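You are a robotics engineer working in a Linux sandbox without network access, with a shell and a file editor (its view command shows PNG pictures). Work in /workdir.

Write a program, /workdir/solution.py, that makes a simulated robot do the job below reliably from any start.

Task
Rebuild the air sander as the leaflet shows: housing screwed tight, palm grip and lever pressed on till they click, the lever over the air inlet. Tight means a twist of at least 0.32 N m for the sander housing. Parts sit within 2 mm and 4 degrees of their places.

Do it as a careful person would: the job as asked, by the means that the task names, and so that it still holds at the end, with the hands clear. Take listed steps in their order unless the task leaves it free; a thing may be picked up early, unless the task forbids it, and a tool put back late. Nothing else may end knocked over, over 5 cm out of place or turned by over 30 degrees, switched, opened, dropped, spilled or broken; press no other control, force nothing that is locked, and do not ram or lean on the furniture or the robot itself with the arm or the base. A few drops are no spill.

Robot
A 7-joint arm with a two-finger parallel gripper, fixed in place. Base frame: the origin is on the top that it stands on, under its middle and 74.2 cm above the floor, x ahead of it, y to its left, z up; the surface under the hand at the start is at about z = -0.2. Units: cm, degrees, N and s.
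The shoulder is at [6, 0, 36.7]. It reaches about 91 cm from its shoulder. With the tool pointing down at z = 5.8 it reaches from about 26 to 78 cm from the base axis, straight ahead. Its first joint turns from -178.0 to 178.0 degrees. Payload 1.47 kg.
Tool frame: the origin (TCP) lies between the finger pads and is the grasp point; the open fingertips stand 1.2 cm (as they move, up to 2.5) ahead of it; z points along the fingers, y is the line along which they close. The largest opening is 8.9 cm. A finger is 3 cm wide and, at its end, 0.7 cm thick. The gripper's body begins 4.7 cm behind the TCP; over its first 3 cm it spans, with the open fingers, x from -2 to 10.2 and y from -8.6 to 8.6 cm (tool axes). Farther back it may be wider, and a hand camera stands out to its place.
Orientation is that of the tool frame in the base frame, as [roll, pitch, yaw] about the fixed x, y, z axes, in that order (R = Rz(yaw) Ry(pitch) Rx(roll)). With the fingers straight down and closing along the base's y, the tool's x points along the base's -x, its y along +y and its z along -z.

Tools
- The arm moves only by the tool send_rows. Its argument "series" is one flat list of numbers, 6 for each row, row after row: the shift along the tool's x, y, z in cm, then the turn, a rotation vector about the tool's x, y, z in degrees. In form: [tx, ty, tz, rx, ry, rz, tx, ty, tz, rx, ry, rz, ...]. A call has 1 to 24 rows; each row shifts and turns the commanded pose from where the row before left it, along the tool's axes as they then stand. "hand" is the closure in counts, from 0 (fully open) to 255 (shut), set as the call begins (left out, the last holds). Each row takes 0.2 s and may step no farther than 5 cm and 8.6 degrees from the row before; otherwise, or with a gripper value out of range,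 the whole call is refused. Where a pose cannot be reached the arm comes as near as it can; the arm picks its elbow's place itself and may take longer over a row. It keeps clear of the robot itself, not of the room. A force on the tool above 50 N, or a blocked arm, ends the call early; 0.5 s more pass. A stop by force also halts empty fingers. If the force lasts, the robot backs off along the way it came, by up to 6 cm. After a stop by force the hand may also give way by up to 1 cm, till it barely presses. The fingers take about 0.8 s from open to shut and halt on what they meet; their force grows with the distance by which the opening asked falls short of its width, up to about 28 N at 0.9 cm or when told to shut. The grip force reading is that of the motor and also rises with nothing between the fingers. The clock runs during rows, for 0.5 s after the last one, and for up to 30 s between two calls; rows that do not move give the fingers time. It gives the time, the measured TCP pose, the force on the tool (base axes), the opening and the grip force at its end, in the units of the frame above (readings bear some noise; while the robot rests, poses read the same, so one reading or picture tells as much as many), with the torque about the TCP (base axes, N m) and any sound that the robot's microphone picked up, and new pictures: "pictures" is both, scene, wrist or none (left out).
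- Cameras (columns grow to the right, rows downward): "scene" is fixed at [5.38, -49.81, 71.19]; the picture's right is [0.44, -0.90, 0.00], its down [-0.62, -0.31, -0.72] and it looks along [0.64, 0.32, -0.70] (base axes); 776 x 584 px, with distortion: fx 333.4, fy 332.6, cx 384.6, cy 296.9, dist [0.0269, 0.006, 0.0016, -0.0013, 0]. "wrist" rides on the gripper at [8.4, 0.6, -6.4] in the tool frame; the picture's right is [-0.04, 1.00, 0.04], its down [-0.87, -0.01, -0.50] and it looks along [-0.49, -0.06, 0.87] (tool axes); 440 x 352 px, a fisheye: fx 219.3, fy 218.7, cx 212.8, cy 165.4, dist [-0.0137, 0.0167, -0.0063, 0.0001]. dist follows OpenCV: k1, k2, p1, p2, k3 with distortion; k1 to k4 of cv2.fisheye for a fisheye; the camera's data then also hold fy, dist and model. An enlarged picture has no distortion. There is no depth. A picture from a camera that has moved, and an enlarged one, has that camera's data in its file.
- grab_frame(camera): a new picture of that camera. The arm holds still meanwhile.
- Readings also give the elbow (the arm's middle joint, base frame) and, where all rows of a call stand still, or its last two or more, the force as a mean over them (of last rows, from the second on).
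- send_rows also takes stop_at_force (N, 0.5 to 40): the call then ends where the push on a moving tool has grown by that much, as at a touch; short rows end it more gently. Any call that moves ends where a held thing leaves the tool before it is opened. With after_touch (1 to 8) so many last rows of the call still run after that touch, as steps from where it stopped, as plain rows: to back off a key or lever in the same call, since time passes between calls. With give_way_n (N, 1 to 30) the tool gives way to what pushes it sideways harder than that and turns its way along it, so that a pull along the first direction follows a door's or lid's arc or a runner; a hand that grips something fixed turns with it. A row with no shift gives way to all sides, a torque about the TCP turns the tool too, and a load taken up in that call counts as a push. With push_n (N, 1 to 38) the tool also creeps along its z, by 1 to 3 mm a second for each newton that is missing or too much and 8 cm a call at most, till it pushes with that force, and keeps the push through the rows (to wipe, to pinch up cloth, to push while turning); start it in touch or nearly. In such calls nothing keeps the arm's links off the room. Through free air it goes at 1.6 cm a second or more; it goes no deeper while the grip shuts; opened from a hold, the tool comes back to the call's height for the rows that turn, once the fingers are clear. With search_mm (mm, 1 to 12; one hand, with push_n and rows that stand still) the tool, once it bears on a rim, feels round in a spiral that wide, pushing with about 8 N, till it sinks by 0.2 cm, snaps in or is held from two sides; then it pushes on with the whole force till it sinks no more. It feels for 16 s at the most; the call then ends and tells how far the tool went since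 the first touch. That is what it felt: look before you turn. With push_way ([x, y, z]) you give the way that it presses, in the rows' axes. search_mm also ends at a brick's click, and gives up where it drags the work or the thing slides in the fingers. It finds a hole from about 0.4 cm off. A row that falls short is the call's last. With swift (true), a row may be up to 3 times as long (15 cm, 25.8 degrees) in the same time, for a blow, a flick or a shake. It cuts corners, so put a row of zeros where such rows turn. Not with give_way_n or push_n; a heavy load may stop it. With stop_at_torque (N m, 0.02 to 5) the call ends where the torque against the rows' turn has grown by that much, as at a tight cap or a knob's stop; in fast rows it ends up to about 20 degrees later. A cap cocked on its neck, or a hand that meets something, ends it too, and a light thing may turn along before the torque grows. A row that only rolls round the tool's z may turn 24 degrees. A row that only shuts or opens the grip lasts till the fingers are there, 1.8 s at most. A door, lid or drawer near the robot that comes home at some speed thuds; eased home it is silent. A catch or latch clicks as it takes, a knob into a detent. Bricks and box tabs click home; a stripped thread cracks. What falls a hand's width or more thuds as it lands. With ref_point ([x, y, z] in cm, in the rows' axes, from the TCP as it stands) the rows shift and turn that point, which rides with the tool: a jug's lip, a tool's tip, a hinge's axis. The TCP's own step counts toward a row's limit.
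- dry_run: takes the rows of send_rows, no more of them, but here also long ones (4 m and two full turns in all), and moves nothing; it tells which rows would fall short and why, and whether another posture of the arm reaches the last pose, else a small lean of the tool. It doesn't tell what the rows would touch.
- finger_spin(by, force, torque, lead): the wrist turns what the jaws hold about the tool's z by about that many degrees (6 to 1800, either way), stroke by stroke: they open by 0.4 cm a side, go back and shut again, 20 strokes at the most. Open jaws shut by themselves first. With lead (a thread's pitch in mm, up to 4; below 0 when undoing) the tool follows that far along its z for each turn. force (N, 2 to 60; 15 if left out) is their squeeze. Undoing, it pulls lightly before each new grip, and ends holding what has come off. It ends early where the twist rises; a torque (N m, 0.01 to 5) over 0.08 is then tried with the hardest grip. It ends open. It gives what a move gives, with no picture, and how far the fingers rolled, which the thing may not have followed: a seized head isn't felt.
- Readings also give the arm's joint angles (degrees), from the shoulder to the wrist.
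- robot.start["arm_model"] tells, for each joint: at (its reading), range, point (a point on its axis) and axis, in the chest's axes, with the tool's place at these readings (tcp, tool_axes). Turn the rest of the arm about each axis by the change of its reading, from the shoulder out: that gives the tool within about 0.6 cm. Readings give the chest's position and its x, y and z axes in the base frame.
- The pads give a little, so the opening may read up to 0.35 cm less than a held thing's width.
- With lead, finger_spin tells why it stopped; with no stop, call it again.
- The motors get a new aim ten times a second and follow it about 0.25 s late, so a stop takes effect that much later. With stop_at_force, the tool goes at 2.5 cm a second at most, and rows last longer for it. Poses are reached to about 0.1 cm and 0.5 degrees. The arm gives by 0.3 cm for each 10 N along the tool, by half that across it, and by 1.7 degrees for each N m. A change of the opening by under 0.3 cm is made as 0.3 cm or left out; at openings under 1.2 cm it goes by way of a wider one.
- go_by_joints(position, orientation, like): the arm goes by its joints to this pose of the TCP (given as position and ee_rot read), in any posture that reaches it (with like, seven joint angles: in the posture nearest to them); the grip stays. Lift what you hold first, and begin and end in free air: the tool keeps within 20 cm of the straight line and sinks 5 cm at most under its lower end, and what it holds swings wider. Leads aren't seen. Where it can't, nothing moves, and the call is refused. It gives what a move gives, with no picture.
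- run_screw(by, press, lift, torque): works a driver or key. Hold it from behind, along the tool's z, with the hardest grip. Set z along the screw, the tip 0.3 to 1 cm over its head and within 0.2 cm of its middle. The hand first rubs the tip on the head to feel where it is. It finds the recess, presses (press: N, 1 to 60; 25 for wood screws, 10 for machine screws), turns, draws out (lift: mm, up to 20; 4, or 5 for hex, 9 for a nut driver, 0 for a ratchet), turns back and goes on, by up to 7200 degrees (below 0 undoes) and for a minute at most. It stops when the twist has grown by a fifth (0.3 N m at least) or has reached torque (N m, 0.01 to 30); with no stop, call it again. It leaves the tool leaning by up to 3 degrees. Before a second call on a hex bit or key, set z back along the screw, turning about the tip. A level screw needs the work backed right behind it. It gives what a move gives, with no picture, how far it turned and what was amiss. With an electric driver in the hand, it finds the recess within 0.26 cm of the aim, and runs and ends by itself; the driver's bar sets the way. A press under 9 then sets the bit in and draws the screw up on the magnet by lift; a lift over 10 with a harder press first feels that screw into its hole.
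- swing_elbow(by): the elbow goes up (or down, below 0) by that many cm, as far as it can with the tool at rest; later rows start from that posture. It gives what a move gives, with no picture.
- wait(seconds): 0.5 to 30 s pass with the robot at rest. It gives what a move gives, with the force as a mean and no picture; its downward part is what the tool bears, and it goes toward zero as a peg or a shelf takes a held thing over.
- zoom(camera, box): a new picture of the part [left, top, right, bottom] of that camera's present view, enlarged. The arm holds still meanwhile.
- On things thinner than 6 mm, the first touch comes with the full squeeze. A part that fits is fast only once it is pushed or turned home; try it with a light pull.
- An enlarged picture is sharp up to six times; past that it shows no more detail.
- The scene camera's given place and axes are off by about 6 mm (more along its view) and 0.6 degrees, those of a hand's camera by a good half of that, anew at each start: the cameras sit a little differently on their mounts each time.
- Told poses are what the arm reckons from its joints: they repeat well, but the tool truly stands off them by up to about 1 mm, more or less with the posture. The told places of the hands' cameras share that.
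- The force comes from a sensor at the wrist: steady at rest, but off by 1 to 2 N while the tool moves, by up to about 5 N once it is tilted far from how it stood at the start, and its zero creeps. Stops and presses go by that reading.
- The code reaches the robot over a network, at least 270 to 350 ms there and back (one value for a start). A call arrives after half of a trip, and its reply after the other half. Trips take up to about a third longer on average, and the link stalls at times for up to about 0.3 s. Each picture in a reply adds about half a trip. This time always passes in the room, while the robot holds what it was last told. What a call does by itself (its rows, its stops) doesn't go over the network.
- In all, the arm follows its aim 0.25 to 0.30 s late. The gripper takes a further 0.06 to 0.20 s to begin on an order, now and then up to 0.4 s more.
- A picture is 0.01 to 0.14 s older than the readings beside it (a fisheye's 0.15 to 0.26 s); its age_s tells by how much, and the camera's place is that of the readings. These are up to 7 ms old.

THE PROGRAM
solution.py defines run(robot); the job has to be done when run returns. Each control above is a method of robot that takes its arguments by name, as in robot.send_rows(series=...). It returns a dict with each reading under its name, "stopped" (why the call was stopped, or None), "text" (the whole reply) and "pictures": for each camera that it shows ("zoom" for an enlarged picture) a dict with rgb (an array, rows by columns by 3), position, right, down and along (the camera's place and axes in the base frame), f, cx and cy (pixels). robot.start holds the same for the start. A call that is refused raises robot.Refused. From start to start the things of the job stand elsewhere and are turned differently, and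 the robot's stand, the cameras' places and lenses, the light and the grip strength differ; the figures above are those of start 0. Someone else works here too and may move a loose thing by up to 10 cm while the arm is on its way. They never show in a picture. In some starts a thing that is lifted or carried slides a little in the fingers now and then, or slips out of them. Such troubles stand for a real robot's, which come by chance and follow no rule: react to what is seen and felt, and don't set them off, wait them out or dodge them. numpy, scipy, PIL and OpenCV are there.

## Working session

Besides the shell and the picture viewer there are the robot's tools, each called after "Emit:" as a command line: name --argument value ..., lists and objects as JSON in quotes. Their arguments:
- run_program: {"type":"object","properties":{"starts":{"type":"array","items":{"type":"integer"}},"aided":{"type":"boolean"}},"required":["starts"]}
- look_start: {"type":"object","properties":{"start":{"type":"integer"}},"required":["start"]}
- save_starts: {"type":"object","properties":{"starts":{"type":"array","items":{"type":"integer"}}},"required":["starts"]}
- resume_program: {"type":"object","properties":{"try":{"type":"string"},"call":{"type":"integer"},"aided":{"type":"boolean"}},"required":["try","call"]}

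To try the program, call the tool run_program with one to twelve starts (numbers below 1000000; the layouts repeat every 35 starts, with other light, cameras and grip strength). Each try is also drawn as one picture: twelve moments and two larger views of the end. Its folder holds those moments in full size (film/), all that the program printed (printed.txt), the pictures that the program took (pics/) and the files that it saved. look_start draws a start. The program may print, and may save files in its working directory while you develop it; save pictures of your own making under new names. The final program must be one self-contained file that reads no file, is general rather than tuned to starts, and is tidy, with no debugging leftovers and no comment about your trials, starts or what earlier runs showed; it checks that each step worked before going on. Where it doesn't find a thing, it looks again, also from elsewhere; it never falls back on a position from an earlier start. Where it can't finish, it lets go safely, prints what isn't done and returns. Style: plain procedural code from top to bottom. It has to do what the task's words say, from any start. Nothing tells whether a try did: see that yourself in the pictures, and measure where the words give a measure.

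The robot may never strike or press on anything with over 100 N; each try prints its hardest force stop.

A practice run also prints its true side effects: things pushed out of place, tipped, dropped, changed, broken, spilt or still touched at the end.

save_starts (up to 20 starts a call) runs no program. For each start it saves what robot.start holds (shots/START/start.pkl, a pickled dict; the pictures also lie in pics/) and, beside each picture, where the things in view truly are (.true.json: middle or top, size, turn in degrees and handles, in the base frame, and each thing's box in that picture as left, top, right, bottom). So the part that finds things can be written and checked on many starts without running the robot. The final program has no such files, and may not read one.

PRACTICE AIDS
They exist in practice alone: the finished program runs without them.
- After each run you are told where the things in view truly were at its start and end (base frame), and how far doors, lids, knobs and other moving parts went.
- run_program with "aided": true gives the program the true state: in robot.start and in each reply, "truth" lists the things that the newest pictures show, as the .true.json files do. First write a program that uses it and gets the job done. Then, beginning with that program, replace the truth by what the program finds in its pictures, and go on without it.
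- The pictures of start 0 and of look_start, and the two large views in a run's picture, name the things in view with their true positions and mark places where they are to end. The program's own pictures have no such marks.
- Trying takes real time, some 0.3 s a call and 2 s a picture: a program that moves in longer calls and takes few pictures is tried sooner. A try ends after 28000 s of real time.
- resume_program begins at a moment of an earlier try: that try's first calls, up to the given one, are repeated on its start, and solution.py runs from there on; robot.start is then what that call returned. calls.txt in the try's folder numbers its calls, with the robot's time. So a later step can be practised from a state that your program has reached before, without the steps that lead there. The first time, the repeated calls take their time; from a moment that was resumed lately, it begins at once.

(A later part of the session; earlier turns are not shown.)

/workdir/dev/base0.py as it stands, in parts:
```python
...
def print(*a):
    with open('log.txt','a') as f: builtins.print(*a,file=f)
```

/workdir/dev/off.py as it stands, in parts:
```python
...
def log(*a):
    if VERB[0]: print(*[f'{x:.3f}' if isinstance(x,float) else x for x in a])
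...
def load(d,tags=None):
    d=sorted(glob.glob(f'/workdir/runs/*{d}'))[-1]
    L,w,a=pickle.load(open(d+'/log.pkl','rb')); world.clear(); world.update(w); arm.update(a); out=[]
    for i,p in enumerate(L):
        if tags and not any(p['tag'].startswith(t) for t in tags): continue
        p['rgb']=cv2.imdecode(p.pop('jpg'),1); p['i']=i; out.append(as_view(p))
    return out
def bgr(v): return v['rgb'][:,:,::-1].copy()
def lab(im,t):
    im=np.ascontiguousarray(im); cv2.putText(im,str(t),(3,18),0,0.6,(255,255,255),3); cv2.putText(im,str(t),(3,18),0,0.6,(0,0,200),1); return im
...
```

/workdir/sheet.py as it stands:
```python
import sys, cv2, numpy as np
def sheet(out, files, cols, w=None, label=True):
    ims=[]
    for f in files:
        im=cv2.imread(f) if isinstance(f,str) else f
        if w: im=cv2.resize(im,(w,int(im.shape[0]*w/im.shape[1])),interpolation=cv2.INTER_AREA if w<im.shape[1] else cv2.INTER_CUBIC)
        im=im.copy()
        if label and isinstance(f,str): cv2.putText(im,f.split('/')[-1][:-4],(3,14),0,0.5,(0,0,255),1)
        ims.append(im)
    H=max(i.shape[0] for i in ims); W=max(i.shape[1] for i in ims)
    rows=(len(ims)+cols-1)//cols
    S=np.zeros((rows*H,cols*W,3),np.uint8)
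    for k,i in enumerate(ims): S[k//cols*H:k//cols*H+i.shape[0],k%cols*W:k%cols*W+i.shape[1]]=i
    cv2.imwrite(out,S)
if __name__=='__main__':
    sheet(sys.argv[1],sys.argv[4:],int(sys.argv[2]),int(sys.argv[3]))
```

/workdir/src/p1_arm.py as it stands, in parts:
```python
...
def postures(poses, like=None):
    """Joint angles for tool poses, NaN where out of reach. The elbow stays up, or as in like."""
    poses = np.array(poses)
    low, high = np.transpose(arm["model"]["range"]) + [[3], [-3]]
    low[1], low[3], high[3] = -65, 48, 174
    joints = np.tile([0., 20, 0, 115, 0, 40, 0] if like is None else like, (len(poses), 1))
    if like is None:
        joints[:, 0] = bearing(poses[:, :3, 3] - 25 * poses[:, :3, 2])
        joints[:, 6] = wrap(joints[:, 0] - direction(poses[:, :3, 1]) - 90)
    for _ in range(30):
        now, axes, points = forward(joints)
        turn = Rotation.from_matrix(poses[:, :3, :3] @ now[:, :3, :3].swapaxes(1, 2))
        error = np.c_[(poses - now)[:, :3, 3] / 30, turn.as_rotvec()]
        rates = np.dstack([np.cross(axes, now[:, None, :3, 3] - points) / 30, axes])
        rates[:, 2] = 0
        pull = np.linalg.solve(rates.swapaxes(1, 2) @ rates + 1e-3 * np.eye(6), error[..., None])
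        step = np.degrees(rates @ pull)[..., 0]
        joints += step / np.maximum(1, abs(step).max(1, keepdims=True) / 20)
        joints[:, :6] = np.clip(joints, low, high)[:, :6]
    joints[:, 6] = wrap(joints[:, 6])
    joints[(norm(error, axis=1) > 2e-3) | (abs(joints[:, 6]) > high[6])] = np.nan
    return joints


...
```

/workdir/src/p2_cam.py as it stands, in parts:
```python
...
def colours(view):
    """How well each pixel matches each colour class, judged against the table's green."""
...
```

```bash
cd /workdir && cat src/p2_cam.py src/p3_room.py
```

```text
# ---------------------------------------------------------------- pictures

def as_view(picture):
    """A picture with the told pose of its camera."""
    told = shift(*picture["position"])
    told[:3, :3] = np.transpose([picture["right"], picture["down"], picture["along"]])
    return dict(picture, told=told, soft=cv2.GaussianBlur(picture["rgb"].astype("f"), (0, 0), 0.8))


def eye(view):
    return view["told"] @ world["mount"]


def pixels(view, points):
    """Where points that are given in the camera's frame show in its picture."""
    flat, depth = points[..., :2], points[..., 2:]
    if view.get("model") == "fisheye":
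        aside = norm(flat, axis=-1, keepdims=True) + 1e-9
        angle = np.arctan2(aside, depth)
        bent = angle * np.polyval([*view["dist"][::-1], 1], np.minimum(angle, 1.3) ** 2)
        return flat / aside * bent * [view["f"], view["fy"]] + [view["cx"], view["cy"]]
    return flat / np.maximum(depth, 1e-3) * view["f"] + [view["cx"], view["cy"]]


def sample(view, points, image=None):
    """The picture's colours at a grid of points in the base frame; 0 outside of it."""
    at = pixels(view, carried(inv(eye(view)), points)).astype("f")
    return cv2.remap(view["soft"] if image is None else image, at, None, cv2.INTER_LINEAR)


def settle():
    if not arm["steady"]:
        note(arm["robot"].wait(seconds=0.5))
        arm["steady"] = True


def whole_view():
    settle()
    return as_view(arm["robot"].grab_frame(camera="wrist")["pictures"]["wrist"])


def close_view(point, radius):
    """An enlarged picture of what lies within a radius of a point."""
    settle()
    lens = arm["lens"]
    size = np.array(lens["rgb"].shape[1::-1])
    seen = carried(inv(arm["pose"] @ arm["camera"] @ world["mount"]), point)
    half = np.clip(lens["f"] * np.arctan2(radius, norm(seen)), 30, size.min() / 2)
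    middle = np.clip(pixels(lens, seen), half, size - half)
    box = np.r_[middle - half, middle + half].tolist()
    return as_view(arm["robot"].zoom(camera="wrist", box=box)["pictures"]["zoom"])


def look_down_on(point, distance, slants=(0, -12, 12, -24, 24, -36)):
    """Brings the camera over a point, as steeply as the arm and the room allow."""
    camera = pointing_down(0, 18) @ shift(*-arm["camera"][:3, 3])
    poses = [shift(*point) @ spin("z", bearing(point)) @ spin("y", slant) @ spin("z", turn)
             @ shift(0, 0, distance) @ camera
             for slant in slants for turn in (0, 45, -45, 90, -90, 135, -135, 165, -165)]
    gaps = clearance(postures(poses), arm["width"])
    return any(travel(poses[i]) for i in np.flatnonzero(gaps > 1.5)[:3])


def table_grid(middle, half, cell):
    """Level points around a point, with rows along y and columns along x."""
    steps = np.arange(-round(half / cell), round(half / cell) + 1) * cell
    x, y = np.meshgrid(steps, steps)
    return np.dstack([x, y, 0 * x]) + middle


def ramp(value, low, high):
    return np.clip((value - low) / (high - low), 0, 1).astype("f")


def tones(rgb):
    """Redness, blueness and brightness, as logarithms."""
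    red, green, blue = np.moveaxis(np.log(rgb + 10.0), -1, 0)
    return red - green, blue - green, green


def colours(view):
    """How well each pixel matches each colour class, judged against the table's green."""
    if "colours" not in view:
        red, blue, light = tones(view["soft"])
        green = (red < -0.1) & (blue < 0) & (red + blue < -0.25)
        if green.mean() > 0.1:
            world["green"] = [np.median(tone[green]) for tone in (red, blue, light)]
        r, b, level = world["green"]
        like = (red * r + blue * b) / (r * r + b * b)
        unlike = abs(red * b - blue * r) / (r * r + b * b)
        table = ramp(like, 0.4, 0.7) * ramp(unlike / np.maximum(like, 1), 0.6, 0.35)
        warm = ramp(red - blue, 0.25, 0.5) * ramp(red, -0.15, -0.03)
        cold = ramp(blue - red, 0.2, 0.45) * ramp(blue, 0.05, 0.2)
        reddish = ramp(red, 0.12, 0.35)
        plain = (1 - table) * (1 - warm) * (1 - cold) * (1 - reddish)
        dark = ramp(light - level, -0.55, -0.95)
        view["colours"] = dict(table=table, warm=warm, blue=cold, red=reddish, plain=plain,
                               black=plain * dark, grey=plain * ramp(light - level, -1.3, -0.9),
                               thing=1 - table)
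    return view["colours"]


def lumps(mask):
    """The connected pieces of a mask, the largest first."""
    labels, _ = ndimage.label(mask)
    return [labels == i + 1 for i in np.argsort(-np.bincount(labels.ravel())[1:])[:40]]


def hull_of(mask, corners=None):
    """The filled convex hull of a mask, or of some corners in a mask of that shape."""
    corners = np.argwhere(mask)[:, ::-1] if corners is None else corners
    hull = cv2.convexHull(corners.round().astype(np.int32))
    return cv2.fillConvexPoly(np.zeros(mask.shape[:2], np.uint8), hull, 1) > 0


def covered(view, points):
    """The pixels that the hull of some points covers."""
    return hull_of(view["rgb"], pixels(view, carried(inv(eye(view)), points)))


def ring_mean(image, inner, outer):
    """For each cell, the mean over a ring around it; the radii are in cells."""
    away = norm(table_grid(0, outer + 1, 1), axis=-1)
    ring = ramp(away, outer + 0.5, outer - 0.5) * ramp(away, inner - 1, inner)
    return cv2.filter2D(image, -1, ring / ring.sum(), borderType=cv2.BORDER_CONSTANT)


# ---------------------------------------------------------------- fitting shapes to pictures

def circle(radius, height, contrast=(0, 0, 0), arc=(0, 360), count=48):
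    """An outline: rows of point, tangent and the colour step to look for (zeros: any)."""
    angle = np.radians(np.linspace(*arc, 2 * count + 1)[1::2])
    x, y, zero = np.cos(angle), np.sin(angle), 0 * angle
    return np.c_[radius * x, radius * y, zero + height, -y, x, zero, np.tile(contrast, (count, 1))]


def find_edges(view, outline, pose, span):
    """Looks across an outline, posed in the camera's frame, for the nearest strong edges."""
    at = pixels(view, carried(pose, outline[:, :3]))
    along = pixels(view, carried(pose, outline[:, :3] + 1e-3 * outline[:, 3:6])) - at
    normal = along[:, ::-1] * [-1, 1] / (norm(along, axis=1, keepdims=True) + 1e-12)
    steps = np.arange(-span - 1, span + 1.01, 0.5)
    strip = cv2.remap(view["soft"], (at[:, None] + normal[:, None] * steps[:, None]).astype("f"),
                      None, cv2.INTER_CUBIC, borderMode=cv2.BORDER_REPLICATE)
    change, contrast = strip[:, :-2] - strip[:, 2:], outline[:, None, 6:]
    slope = np.where(contrast.any(2), (change * contrast).sum(2), norm(change, axis=2))
    best = np.argmax(slope[:, 1:-1] * np.exp(-0.5 * (steps[2:-2] / span) ** 2), 1)
    before, peak, after = (slope[np.arange(len(at)), best + i] for i in range(3))
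    nudge = np.clip(0.5 * (before - after) / np.minimum(before - 2 * peak + after, -1e-6), -1, 1)
    inside = ((at > 3) & (at < np.array(view["rgb"].shape[1::-1]) - 4)).all(1)
    weight = inside * ramp(peak, 2, 8) * (peak >= np.maximum(before, after))
    return at + (steps[best + 2] + 0.5 * nudge)[:, None] * normal, normal, weight


def fit_edges(views, outlines, posed, x, spans, spread):
    """Adjusts x till the outlines, at posed(x, view) in each camera's frame, lie on edges.

    Gives x and, for each point of the outlines, whether an edge was found there.
    """
    first = x = np.array(x, float)

    def gaps(x):
        return np.concatenate([
            ((pixels(view, carried(posed(x, view), outline[:, :3])) - at) * normal).sum(1)
            for view, outline, (at, normal, _) in zip(views, outlines, edges)])

    for span in spans:
        edges = [find_edges(view, outline, posed(x, view), span)
                 for view, outline in zip(views, outlines)]
        weight = np.concatenate([found[2] for found in edges])
        x = least_squares(lambda x: np.r_[gaps(x) * weight, (x - first) / spread], x, loss="cauchy",
                          f_scale=max(0.5, span / 5), x_scale="jac", max_nfev=12).x
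    return x, (weight > 0.2) & (abs(gaps(x)) < 1.5)


def fit_silhouettes(views, masks, points, posed, x, spread):
    """Adjusts x till the posed points reach as far in every direction as the masks do.

    Gives x and the mean misfit in pixels.
    """
    first = x = np.array(x, float)
    ways = circle(1, 0)[:, :2].T
    extents = [(np.argwhere(mask)[:, ::-1] @ ways).max(0) + 0.3 for mask in masks]

    def gaps(x):
        return np.concatenate([(pixels(view, carried(posed(x, view), points)) @ ways).max(0) - extent
                               for view, extent in zip(views, extents)])

    for loss, width in (("soft_l1", 3), ("cauchy", 1)):
        x = least_squares(lambda x: np.r_[gaps(x), (x - first) / spread], x, loss=loss,
                          f_scale=width, x_scale="jac", max_nfev=30).x
    return x, abs(gaps(x)).mean()


# ---------------------------------------------------------------- the fixture and the room

def spot_fixture(view, around):
    """The best place for a yellow ring on a blue plate, and how well it matches."""
    grid = table_grid([*around[:2], world["table"] + 0.7], 48, 0.2)
    red, blue, _ = tones(sample(view, grid))
    plate = ramp(blue, 0.05, 0.2) * ramp(blue - red, 0.25, 0.45)
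    pad = ramp(blue, -0.3, -0.6) * ramp(red, -0.1, 0)
    score = ring_mean(plate, 20, 23) * ring_mean(1 - plate, 0, 16)
    score *= ramp(ring_mean(pad, 14, 20), 0, 0.15) * (abs(reach(grid) - 52) < 26)
    return grid.reshape(-1, 3)[score.argmax()], score.max()


def find_fixture(scene):
    """Looks first where the room's camera is aimed, then to both sides of that."""
    aim = scene["position"] - scene["along"] * scene["position"][2] / scene["along"][2]
    for side in (0, 40, -40, 80, -80):
        way = spin("z", np.clip(bearing(aim) + side, -80, 80))
        point = carried(shift(*arm["shoulder"][:2], 0) @ way, [52, 0, 0])
        if look_down_on(point, SURVEY_DISTANCE):
            place, score = spot_fixture(whole_view(), point)
            log("fixture", place, score)  #D
            if score > 0.3:
                return place * [1, 1, 0]
    return None


def survey(middle):
    """Wide and enlarged pictures from above a point and from a ring around it."""
    ring = carried(shift(*middle) @ spin("z", bearing(middle) - 30), circle(29, 0, count=6)[:, :3])
    wide, close = [], []
    for point in [*ring, middle]:
        if look_down_on(point, SURVEY_DISTANCE) or look_down_on(point, SURVEY_DISTANCE + 10):
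            wide.append(whole_view())
            close.append((close_view(point, 21), point))
    return wide, close


def fixture_outline(view, foot):
    """The edges of the shaft's tip, the flange and the yellow pad that a view can show."""
    sight = foot - eye(view)[:3, 3]
    far, aside = direction(sight), norm(sight[:2])
    half = 180 - np.degrees(np.arccos(min(1, 2.4 / aside)))
    bright, yellow = (0.33, 0.33, 0.33), (0.5, 0.5, -1)
    edges = [circle(2.36, 3.94, bright, (far - half, far + half)), circle(0.464, 8.59, count=36),
             circle(3.54, 0.69, yellow, (far + 100, far + 260) if aside > 3 else (0, 360))]
    if aside > 3:
        edges.append(circle(2.35, 3.38, bright, (far + half + 10, far + 350 - half), 30))
    return np.vstack(edges)


def measure_fixture(guess):
    """Finds the fixture's place and scale, and how the camera truly sits on the hand."""
    over = shift(*-arm["camera"][:2, 3], 0)
    steep, slanted = [], []
    for turn, height, offset in ((0, 26, over), (-120, 15.5, over), (-120, 14.5, None), (0, 14.5, None),
                                 (0, 15.5, over), (120, 24, over), (120, 15.5, over), (120, 14.5, None)):
        pose = above(shift(*guess), height) @ pointing_down(bearing(guess) + turn)
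        if travel(pose if offset is None else pose @ offset):
            view = close_view(guess + [0, 0, 4], 4.2)
            (slanted if offset is None else steep).append(view)
    if len(steep) < 3 or not slanted:
        return False

    return fit_fixture(steep, slanted, guess)


def mounted(x):
    """The camera's true pose against its told one, for a shift across the tool and a turn."""
    return moved(np.r_[[x[0], x[1], 0] @ arm["camera"][:3, :3], x[2:5]])


def fit_fixture(steep, slanted, guess):
    def posed(x, view):
        return inv(view["told"] @ mounted(x)) @ shift(*x[5:8]) @ np.diag([x[8], x[8], x[8], 1])

    pads = [(colours(view)["warm"] > 0.7) & covered(view, circle(4.9, 0.7)[:, :3] + guess)
            for view in steep]
    if not all(pad.any() for pad in pads):
        return False
    spread = np.r_[[0.3] * 5, 2, 2, 1, 0.05]
    x, misfit = fit_silhouettes(steep, pads, circle(3.54, 0.69)[:, :3], posed,
                                np.r_[np.zeros(5), guess, 1.05], spread / 3)
    log("coarse", x, misfit)  #D
    views = steep + slanted
    x, found = fit_edges(views, [fixture_outline(view, x[5:8]) for view in views], posed, x,
                         (14, 10, 7, 5, 3, 2, 2), spread)
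    log("fine", x, found.mean())  #D
    world.update(mount=mounted(x), foot=x[5:8], table=x[7], scale=x[8])
    return misfit < 5 and found.mean() > 0.5


def on_shaft(height, heading=0.0):
    """The pose on the shaft's axis at a nominal height over the table."""
    return above(shift(*world["foot"]), height * world["scale"]) @ spin("z", heading)


def touch_shaft():
    """Ties the heights in the pictures to the fingertips, by a light touch on the shaft's tip."""
    tip = above(on_shaft(SHAFT_TOP), fingertip(0)) @ pointing_down(bearing(world["foot"]))
    set_opening(0)
    if not travel(above(tip, 2), ["fixture"]):
        return False
    touched = not slide(above(tip, -1.5), 0.2, stop_at_force=3)
    settle()
    error = arm["pose"][2, 3] - tip[2, 3]
    log("touch", error, arm["force"])  #D
    slide(above(tip, 4))
    set_opening(WIDEST)
    world["mount"] = shift(*-error * arm["camera"][2, :3]) @ world["mount"]
    world["foot"][2] = world["table"] = world["table"] + error
    return touched


def map_room(views):
    """Maps the bulky things: space is free where some picture shows the table through it."""
    floor = table_grid(world["foot"], 66, ROOM_CELL)
    levels = np.arange(0, ROOM_HEIGHT + 15, ROOM_CELL)[:, None, None]
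    cells = np.vstack([floor + [0, 0, level] for level in levels.ravel()])
    free = np.any([sample(view, cells, cv2.erode(colours(view)["table"], None)) > 0.5
                   for view in views], 0).reshape(-1, *floor.shape[:2]) | (levels > ROOM_HEIGHT)
    away = (floor - world["foot"])[..., :2]
    taken = hull_of(lumps(free[0])[0]) & ~free[0] & (reach(floor) > 27) & (norm(away, axis=-1) > 9)
    solid = levels < np.zeros(taken.shape)
    for rank, lump in enumerate(lumps(ndimage.binary_opening(taken))):
        thing = ndimage.binary_dilation(hull_of(lump), iterations=4) & ~free
        if rank == 0:
            # The largest is the leaflet, which leans back from its front edge.
            ways = circle(1, 0, count=360)[:, :2]
            front = (away[lump] @ ways.T).min(0)
            solid |= thing & (levels < 2.2 * (away @ ways[front.argmax()] - front.max() + 0.5))
        elif thing[:round(12 / ROOM_CELL)].all(0).any():
            solid |= thing
    world["room"] = (ndimage.distance_transform_edt(~solid.T) - 0.3) * ROOM_CELL
    world.update({"room corner": floor[0, 0], "floor": floor, "bare": free[0]})
```

```bash
cd /workdir && cat src/x_collect.py src/dev.py build.py dev/off.py dev/t11.py
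```

```text
def run(robot):
    start = robot.start
    arm.update(robot=robot, model=start["arm_model"], chest=start["chest position"], heard="", load=[])
    arm["shoulder"] = np.add(arm["chest"], arm["model"]["point"][0])
    note(start)
    arm["lens"] = as_view(start["pictures"]["wrist"])
    arm.update(aim=arm["pose"], camera=inv(arm["pose"]) @ arm["lens"]["told"])
    world.update(mount=np.eye(4), table=0.0, scale=1.05, posts={})
    slide(above(arm["aim"], max(0, 42 - arm["aim"][2, 3])), 4)
    arm['tag']='find'
    guess = find_fixture(start["pictures"]["scene"])
    arm['tag']='survey'
    wide,close=survey(guess)
    world['foot']=guess; world['posts']['fixture']=[(*guess[:2],2.6,10),(*guess[:2],7,3)]; map_room(wide)
    arm['tag']='cal'
    if not measure_fixture(guess) or not touch_shaft(): return
    map_room(wide)
    T={t['name']:t for v in _L for t in v['truth'] or [] if t['size'][2]<8 and t['name']!='rotor vane' and 'box' not in t['name'] and reach(np.array(t['centre']))<90}
    for n,t in T.items(): world['posts'][n]=[(*t['centre'][:2],max(t['size'][:2])/2,t['foot_top_z'][1])]
    for n,t in T.items():
        c=np.array(t['centre'])
        if look_down_on(c,30):
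            arm['tag']='wide '+n; close_view(c,14); arm['tag']='tight '+n; close_view(c,max(t['size'][:2])/2+1.5)
        else: log('NO LOOK',n)
        if n in('sander housing','vane holder'): continue
        P=[shift(*c[:2],world['table']+t['size'][2]+5)@pointing_down(h) for h in ([t['yaw'],t['yaw']+180] if 'lever' in n else bearing(c)+np.array([0,60,-60,120,-120]))]
        ok=np.flatnonzero(clearance(postures(P),arm['width'],[n])>1)
        if len(ok) and travel(P[ok[0]]): arm['tag']='near '+n; close_view(c,max(t['size'][:2])/2+.7)


# ---- dev harness
import pickle as _pk, time as _tm, traceback as _tb
_L=[]; _N=[0]
np.set_printoptions(suppress=True,linewidth=200,precision=3)
def _f(a):
    if isinstance(a,(float,np.floating)): return f'{a:.3f}'
    return str(a)
def log(*a):
    with open('log.txt','a') as f: print(*[_f(x) for x in a],file=f)
_SK=('time_s','position','ee_rot','ft_force','torque','width','finger_force','joint angles','elbow','chest position','chest axes','mean force',"joints allow a turn about the tool's z of")
class _Spy:
    def __init__(s,r): s.r=r; s.start=r.start; s.Refused=r.Refused
    def __getattr__(s,n):
        def call(**k):
            _N[0]+=1
            try: r=getattr(s.r,n)(**k)
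            except s.r.Refused as e: log(f'#{_N[0]} REFUSED',n,k,e); raise
            if r.get('pictures'):
                for c,p in r['pictures'].items():
                    p=dict(p); p['jpg']=cv2.imencode('.png',p.pop('rgb'))[1]
                    p.update(truth=r.get('truth'),pose=arm.get('pose'),width=arm.get('width'),tag=arm.get('tag',''),call=_N[0],mount=world.get('mount'),scale=world.get('scale'),table=world.get('table'),foot=world.get('foot')); _L.append(p); arm['truth']=r.get('truth')
                log(f'#{_N[0]} pic {len(_L)-1}',n,arm.get('tag',''))
            elif 'position' in r:
                ex=' | '.join(l for l in r['text'].split('\n') if l.split(':')[0] not in _SK).replace("the force on the tool changed by as much as was asked; the commanded pose now lies on the row's line, as far along as the tool got",'TOUCH')
                log(f"#{_N[0]} {r['time_s']}",n[:4],r['position'],'F',r['ft_force'],'Tz',r['torque'][2],'w',r['width'],np.round(r['joint angles']).astype(int) if n[0]=='g' else {a:b for a,b in k.items() if a not in('series','seconds')} or '',ex)
            return r
        return call
_run=run
def run(robot):
    try: _run(_Spy(robot))
    except BaseException: log(_tb.format_exc()); raise
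    finally:
        log('cpu',_tm.process_time()); _pk.dump((_L,{k:v for k,v in world.items() if k!='room'},{k:v for k,v in arm.items() if k in('model','chest','shoulder','camera')}),open('log.pkl','wb'))
import sys,re
# usage: build.py dev|final part...
mode=sys.argv[1]; parts=sys.argv[2:]
import glob
if not parts: parts=sorted(glob.glob('src/p*.py'))
s=''.join(open(p).read() for p in parts)
if mode=='final': s=''.join(l for l in s.splitlines(True) if not l.rstrip().endswith('#D')).rstrip()+'\n'
else: s+=open('src/dev.py').read()
open('solution.py','w').write(s); compile(s,'solution.py','exec'); print(len(s.splitlines()),'lines')
import sys,glob,pickle
sys.path.insert(0,'/workdir')
from sheet import sheet
for _p in sorted(glob.glob('/workdir/src/p*.py')): exec(compile(open(_p).read(),_p,'exec'))
np.set_printoptions(suppress=True,linewidth=200,precision=3)
def log(*a):
    if VERB[0]: print(*[f'{x:.3f}' if isinstance(x,float) else x for x in a])
VERB=[1]
def load(d,tags=None):
    d=sorted(glob.glob(f'/workdir/runs/*{d}'))[-1]
    L,w,a=pickle.load(open(d+'/log.pkl','rb')); world.clear(); world.update(w); arm.update(a); out=[]
    for i,p in enumerate(L):
        if tags and not any(p['tag'].startswith(t) for t in tags): continue
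        p['rgb']=cv2.imdecode(p.pop('jpg'),1); p['i']=i; out.append(as_view(p))
    return out
def bgr(v): return v['rgb'][:,:,::-1].copy()
def lab(im,t):
    im=np.ascontiguousarray(im); cv2.putText(im,str(t),(3,18),0,0.6,(255,255,255),3); cv2.putText(im,str(t),(3,18),0,0.6,(0,0,200),1); return im
def draw(v,pts,k=1,im=None,ok=None):
    if im is None: im=cv2.resize(bgr(v),None,fx=k,fy=k,interpolation=cv2.INTER_CUBIC)
    for i,u in enumerate((pixels(v,pts)+.5)*k-.5):
        cv2.circle(im,(int(round(u[0])),int(round(u[1]))),1,(255,0,255) if ok is None or ok[i] else (255,255,0),-1)
    return im
exec(open('dev/off.py').read())
import time
ims=[]
for d in sys.argv[1:]:
    L=load(d); world['mount']=np.eye(4); world['table']=0; colours(L[0])
    g,sc=spot_fixture(L[0],eye(L[0])[:3,3]); g[2]=0
    C=[v for v in L if v['tag']=='cal']; st=[v for v in C if norm(v['position'][:2]-g[:2])<3]; sl=[v for v in C if norm(v['position'][:2]-g[:2])>3]
    print(d,sc,fit_fixture(st,sl,g)); t=time.time()
    map_room([v for v in L if v['tag'] in('find','survey') and v.get('model')=='fisheye']); print(time.time()-t)
    occ=world['room']<0; h=(occ*np.arange(occ.shape[2])).max(2).T
    im=cv2.resize(cv2.applyColorMap((h*8).astype('u1'),cv2.COLORMAP_JET),None,fx=4,fy=4,interpolation=0)
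    for t in {t['name']:t for v in L for t in v['truth'] or []}.values():
        c=(np.array(t['centre'][:2])-world['room corner'][:2]+.5)*4
        cv2.polylines(im,[cv2.boxPoints((tuple(c),(t['size'][0]*4,t['size'][1]*4),t['yaw'])).astype(np.int32)],True,(255,255,255))
    ims.append(lab(im[::-1],d))
sheet('v/a.png',ims,4 if len(ims)>3 else 2,None if len(ims)<4 else 400)
```

```bash
cd /workdir && cat dev/x_common.py; cat sheet.py; ls runs | tail -30; grep -h REFUSED runs/024_start*/log.txt | cut -c1-420 | head -12; du -sh runs; df -h . | tail -1
```

```text
Z0=-0.6; SH=np.array([41.94,33.40,0]); AZ=43
def tip(w): return -3+np.sqrt(5.5**2-(w/2-.9)**2)
def counts(w): return int(np.clip((8.88-w)/0.0349,0,255))
def show(tag,r):
    extra=[l for l in r['text'].split('\n') if l.split(':')[0] not in ('time_s','position','ee_rot','ft_force','torque','width','finger_force','joint angles','elbow','chest position','chest axes','mean force',"joints allow a turn about the tool's z of")]
    extra=' | '.join(extra).replace("the force on the tool changed by as much as was asked; the commanded pose now lies on the row's line, as far along as the tool got",'TOUCH')
    print(tag,r['position'],'F',r['ft_force'],'T',r['torque'],'w',r['width'],extra)
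def begin(robot):
    init(robot); S['model']=robot.start.get('arm_model') or MODEL
def mv(p,R=None,**kw): return move(p,R,verbose=False,**kw)
def rest(): return note(S['robot'].wait(seconds=0.5))
def truth(names):
    for t in frame('t')['truth']:
        if t['name'] in names: print('  TRUTH',t['name'],t['centre'],t['yaw'],t['tilt'],t['foot_top_z'],{k:v for k,v in t.items() if k not in('name','centre','size','yaw','tilt','foot_top_z','box')})
def topview(R,z,names):
    mv(np.r_[S['cp'][:2],14.5],R); mv(SH+R@[-8.2,0,0]+[0,0,14.5],R); rest(); zoom(SH+[0,0,z],3,'top'); truth(names)
def pick(c,w,R,clear=0.15):
    z=Z0+clear+tip(w); jgo(np.r_[c,16],R); mv(np.r_[c,z+3],R,hand=counts(w+1.2)); show(' down',mv(np.r_[c,z],R,stop_at_force=4)); show(' grip',hand(255,5)); mv(np.r_[c,16],R)
MODEL={'at': [37.25, 3.39, 7.31, 111.08, -0.47, 65.56, -135.21], 'range': [[-175.0, 175.0], [-116.0, 118.0], [-175.0, 175.0], [-3.0, 181.0], [-175.0, 175.0], [-95.0, 178.0], [-175.0, 175.0]], 'point': [[6.0, 0.0, 0.0], [6.0, 0.0, 0.0], [7.38, 1.05, 29.25], [11.11, 4.73, 28.94], [35.58, 28.89, 21.83], [35.58, 28.89, 21.83], [40.98, 34.24, 12.13]], 'axis': [[0.0, 0.0, 1.0], [-0.6054, 0.796, 0.0], [0.0471, 0.0358, 0.9983], [-0.7015, 0.7126, 0.0075], [0.6466, 0.6409, -0.4137], [-0.704, 0.7103, 0.0], [0.0001, 0.0001, -1.0]], 'slides': [False, False, False, False, False, False, False], 'tcp': [40.98, 34.24, -2.85], 'tool_axes': [[-1.0, 0.0007, -0.0001], [0.0007, 1.0, 0.0001], [0.0001, 0.0001, -1.0]]}
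def where(n,c):
    T=[t for t in frame('t')['truth'] if t['name']==n]
    t=min(T,key=lambda t:np.hypot(*(np.array(t['centre'][:2])-c)))
    return np.array(c) if np.hypot(*(np.array(t['centre'][:2])-c))<.15 else np.array(t['centre'][:2])
def pick(n,c,w,R,clear=0.15,dx=0):
    z=Z0+clear+tip(w); jgo(np.r_[c,16],R); c=where(n,c); mv(np.r_[c-dx*R[:2,0],16],R); mv(np.r_[c-dx*R[:2,0],z+3],R,hand=counts(w+1.2)); c=where(n,c)-dx*R[:2,0]; mv(np.r_[c,z+3],R)
    mv(np.r_[c,z],R,stop_at_force=4); show(' grip',hand(255,5)); mv(np.r_[c,z+1.5],R,step=.4); mv(np.r_[c,16],R)
def press(top0,top1,w,R,fmax=36,comp=0.015,C=SH):
    b=tip(w); mv(C+[0,0,top0+b+1],R); mv(C+[0,0,top0+b+.3],R,hand=counts(w)); F=np.zeros(3); off=np.zeros(3); z=top0
    for k in range(25):
        z-=0.3; off[:2]+=comp*F[:2]
        r=mv(C+off+[0,0,z+b],R,step=.15); F=np.array(r['ft_force']); show(f'  {z:.2f} {S["p"][2]-b:.2f} {np.linalg.norm(off):.2f}',r)
        if F[2]>fmax or r['stopped']: break
    mv(C+[0,0,top0+b+1],R,step=.5)
import sys, cv2, numpy as np
def sheet(out, files, cols, w=None, label=True):
    ims=[]
    for f in files:
        im=cv2.imread(f) if isinstance(f,str) else f
        if w: im=cv2.resize(im,(w,int(im.shape[0]*w/im.shape[1])),interpolation=cv2.INTER_AREA if w<im.shape[1] else cv2.INTER_CUBIC)
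        im=im.copy()
        if label and isinstance(f,str): cv2.putText(im,f.split('/')[-1][:-4],(3,14),0,0.5,(0,0,255),1)
        ims.append(im)
    H=max(i.shape[0] for i in ims); W=max(i.shape[1] for i in ims)
    rows=(len(ims)+cols-1)//cols
    S=np.zeros((rows*H,cols*W,3),np.uint8)
    for k,i in enumerate(ims): S[k//cols*H:k//cols*H+i.shape[0],k%cols*W:k%cols*W+i.shape[1]]=i
    cv2.imwrite(out,S)
if __name__=='__main__':
    sheet(sys.argv[1],sys.argv[4:],int(sys.argv[2]),int(sys.argv[3]))
008_start11
008_start46
009_start11
010_start11
011_start11
012_start11
013_start11
014_start11
015_start11
016_start11
017_start11
018_start11
019_start11
020_start11
021_start11
022_start11
023_start105
023_start116
024_start140
024_start144
024_start150
024_start152
024_start154
024_start157
024_start159
024_start161
024_start166
024_start167
024_start170
024_start171
#20 REFUSED go_by_joints {'position': [25.707686093840536, -12.558826943489983, 37.09998337024049], 'orientation': [180.0, -18.0, 73.71444627927552], 'like': [-48.332962835459725, -42.84357338323018, 0.0, 145.39602433452444, 15.201652011306868, 87.33624367854213, -124.08362361105925]} it found no way there; nothing moved
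#20 REFUSED go_by_joints {'position': [27.309253505179363, -7.047364401736139, 35.94745986315361], 'orientation': [-177.4546513192017, -8.439760907457226, 58.950751523630395], 'like': [-27.56384015315225, -51.45905213281998, 0.2, 151.68810147179533, 8.811330373907426, 81.90106652376161, -87.9837431994258]} it found no way there; nothing moved
#26 REFUSED go_by_joints {'position': [27.28038663678292, -25.552700184970533, 36.79361142689136], 'orientation': [180.0, -18.0, -51.40128064571618], 'like': [-49.908005005832585, -43.889869096866455, 0.0, 152.4642071665661, -0.5855810858379473, 53.432882883591525, 1.7679143626517941]} it found no way there; nothing moved
#14 REFUSED go_by_joints {'position': [34.31861083331511, -12.16032420358247, 37.188428571319086], 'orientation': [180.0, -18.0, -23.101788157799746], 'like': [-23.257232243408406, -50.14426998781319, 0.0, 154.8368933157365, 0.06019952403266341, 57.31422120474738, -0.18607348076315589]} it found no way there; nothing moved
#19 REFUSED go_by_joints {'position': [16.98506644474681, -21.332819925145948, 37.31953881080477], 'orientation': [179.81238831300465, -15.062276739253013, 23.794296132177795], 'like': [-76.03859232665513, -48.10221474402066, -0.95, 148.57090907230315, 14.267044366086647, 82.3734097666134, -102.68978503582764]} it found no way there; nothing moved
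#24 REFUSED go_by_joints {'position': [16.807778295979794, -16.814480986580882, 36.28370657247958], 'orientation': [177.23700950167816, -8.203707348167612, -137.92641794432632], 'like': [-47.73541504275626, -56.58651456028608, 0.2666666666666667, 153.02491640005113, -7.967235397644434, 86.44147562051504, 91.21795542996935]} it found no way there; nothing moved
#25 REFUSED go_by_joints {'position': [17.071125388574842, -16.50260334333066, 36.573839699717176], 'orientation': [173.16227269380707, 0.3385302693637518, -121.4296792353666], 'like': [-53.73925183824786, -52.09475017185049, 0.2666666666666667, 149.78023221013746, -2.048543527793216, 88.7846393954219, 67.9734301579397]} it found no way there; nothing moved
#26 REFUSED go_by_joints {'position': [14.866146067589515, -22.16131801378031, 37.31147566538261], 'orientation': [-179.79402960311157, -15.159064859397185, -154.60228184062197], 'like': [-53.65398584929309, -48.367080962600554, 0.2, 148.69507078493183, -14.881285786061248, 82.69979964117674, 103.33599364781544]} it found no way there; nothing moved
#27 REFUSED go_by_joints {'position': [16.59206361059475, -16.7058480650253, 39.6484360209172], 'orientation': [177.29029795362018, -8.250682863779412, -138.6379650914287], 'like': [-47.737344639526995, -55.82906215548641, 0.2666666666666667, 147.1917342673852, -7.968589174373914, 91.51720479913878, 91.2211627479285]} it found no way there; nothing moved
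#28 REFUSED go_by_joints {'position': [16.613097073214306, -16.47242669034196, 39.8915146543066], 'orientation': [173.09924423636153, -0.2894058718992159, -123.22179482339804], 'like': [-54.15142901615156, -51.84195155170509, 0.2666666666666667, 144.2380631112658, -2.5040725794275946, 93.96077589340504, 69.19838992424881]} it found no way there; nothing moved
#29 REFUSED go_by_joints {'position': [14.840930201711501, -21.74463737793651, 42.260779937311334], 'orientation': [-179.94517377496717, -14.631079333630744, -154.18343001453485], 'like': [-53.035460431720566, -47.97191010302555, 0.2, 140.3721881983744, -14.201420021143758, 90.45884487944804, 101.50475745368314]} it found no way there; nothing moved
627M	runs
/dev/vda        252G  2.2G   80G   3% /
```

View /workdir/start0/pics/000_scene.png

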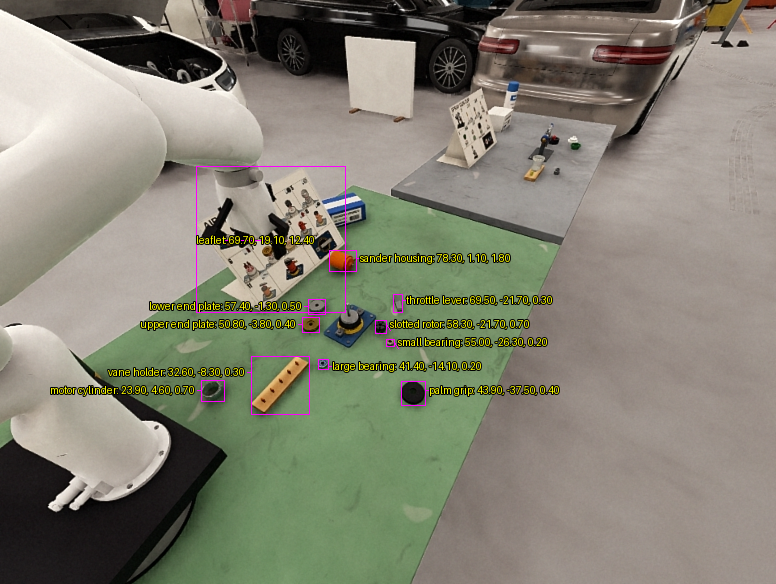

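```bash
cd /workdir && cat > /tmp/a.py <<'E'
import glob,re,numpy as np
R=[]
for f in glob.glob('runs/024_start*/log.txt'):
    for l in open(f):
        m=re.search(r'go_b \[(.*?)\].* \[\s*([-\d\s]+)\]',l)
        if m:
            q=np.array(m.group(2).split(),int); p=np.array(m.group(1).split(','),float)
            if q[1]<-33: R.append((q[1],q[0],q[3],q[5],round(np.hypot(p[0]-6,p[1])),round(p[2])))
print(sorted(R)[:60])
E
python3 /tmp/a.py | sed 's/np.int64//g'
cat > dev/t12.py <<'E'
exec(open('dev/off.py').read())
ims=[]
for d in ['start161','start150','start144','start166']:
    L=load(d,['find'])
    v=L[0]; c=colours(v)
    ims+= [lab(bgr(v),d),(np.dstack([c['blue'],c['table']*.4,c['warm']])*255).astype('u1')]
sheet('v/a.png',ims,4)
E
python3 dev/t12.py
```

```text
[((-60), (-18), (152), (101), 15, 37), ((-57), (4), (158), (61), 28, 37), ((-57), (96), (158), (61), 28, 37), ((-54), (25), (149), (102), 14, 37), ((-53), (24), (150), (93), 18, 37), ((-50), (-2), (149), (91), 20, 37), ((-48), (-14), (151), (73), 26, 36), ((-48), (1), (152), (68), 28, 36), ((-48), (50), (154), (56), 32, 37), ((-46), (5), (147), (90), 22, 37), ((-46), (22), (147), (89), 22, 37), ((-45), (4), (135), (72), 32, 48), ((-45), (93), (135), (73), 32, 48), ((-44), (18), (146), (88), 23, 37), ((-44), (19), (146), (88), 23, 37), ((-44), (27), (153), (53), 33, 37), ((-44), (33), (149), (71), 28, 36), ((-43), (-20), (146), (87), 23, 37), ((-42), (6), (145), (87), 24, 37), ((-42), (71), (169), (64), 20, 22), ((-41), (2), (145), (86), 24, 36), ((-41), (40), (147), (70), 29, 36), ((-40), (-40), (147), (68), 30, 36), ((-40), (57), (147), (69), 30, 36), ((-40), (60), (128), (92), 27, 47), ((-39), (69), (150), (51), 35, 37), ((-38), (-64), (149), (52), 36, 37), ((-38), (-17), (146), (69), 30, 36), ((-38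), (-14), (146), (68), 31, 36), ((-38), (-2), (150), (51), 35, 37), ((-38), (15), (146), (68), 31, 36), ((-38), (38), (146), (68), 31, 36), ((-38), (52), (146), (69), 30, 36), ((-37), (-39), (145), (64), 33, 37), ((-36), (4), (148), (51), 36, 37), ((-36), (27), (122), (111), 21, 48), ((-36), (28), (122), (111), 21, 48), ((-36), (36), (145), (66), 32, 36), ((-36), (75), (147), (51), 36, 37), ((-34), (-15), (164), (67), 20, 22), ((-34), (24), (147), (50), 37, 37), ((-34), (92), (147), (50), 37, 37)]
```

View /workdir/v/a.png

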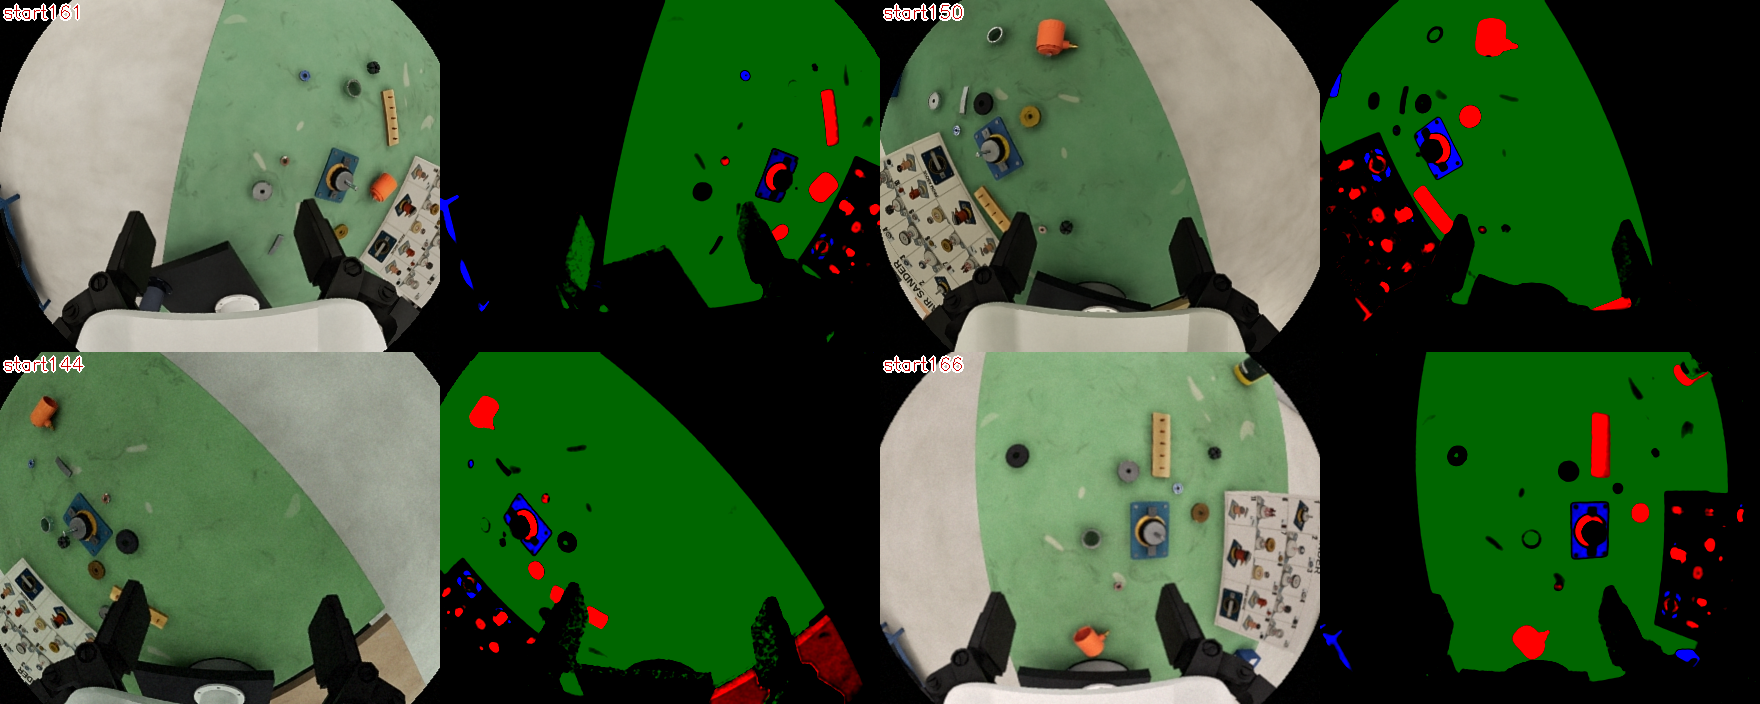

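```bash
cd /workdir && sed -i 's/low\[1\], low\[3\], high\[3\] = -65, 48, 174/low[1], low[3], high[3] = -40, 48, 174/' src/p1_arm.py && cat > dev/t13.py <<'E'
exec(open('dev/off.py').read())
N=['large bearing','lower end plate','slotted rotor','motor cylinder','upper end plate','small bearing','palm grip','throttle lever','sander housing','vane holder']
ims=[]
for d in [140,144,152,154,157,159,166,167,170,171]:
    L=load(f'start{d}',['tight'])
    D={v['tag'][6:]:v for v in L}
    for n in N: ims.append(bgr(D[n]) if n in D else np.zeros((440,440,3),'u1'))
sheet('v/a.png',ims,10,160)
E
python3 dev/t13.py
```

```text
(no output)
```

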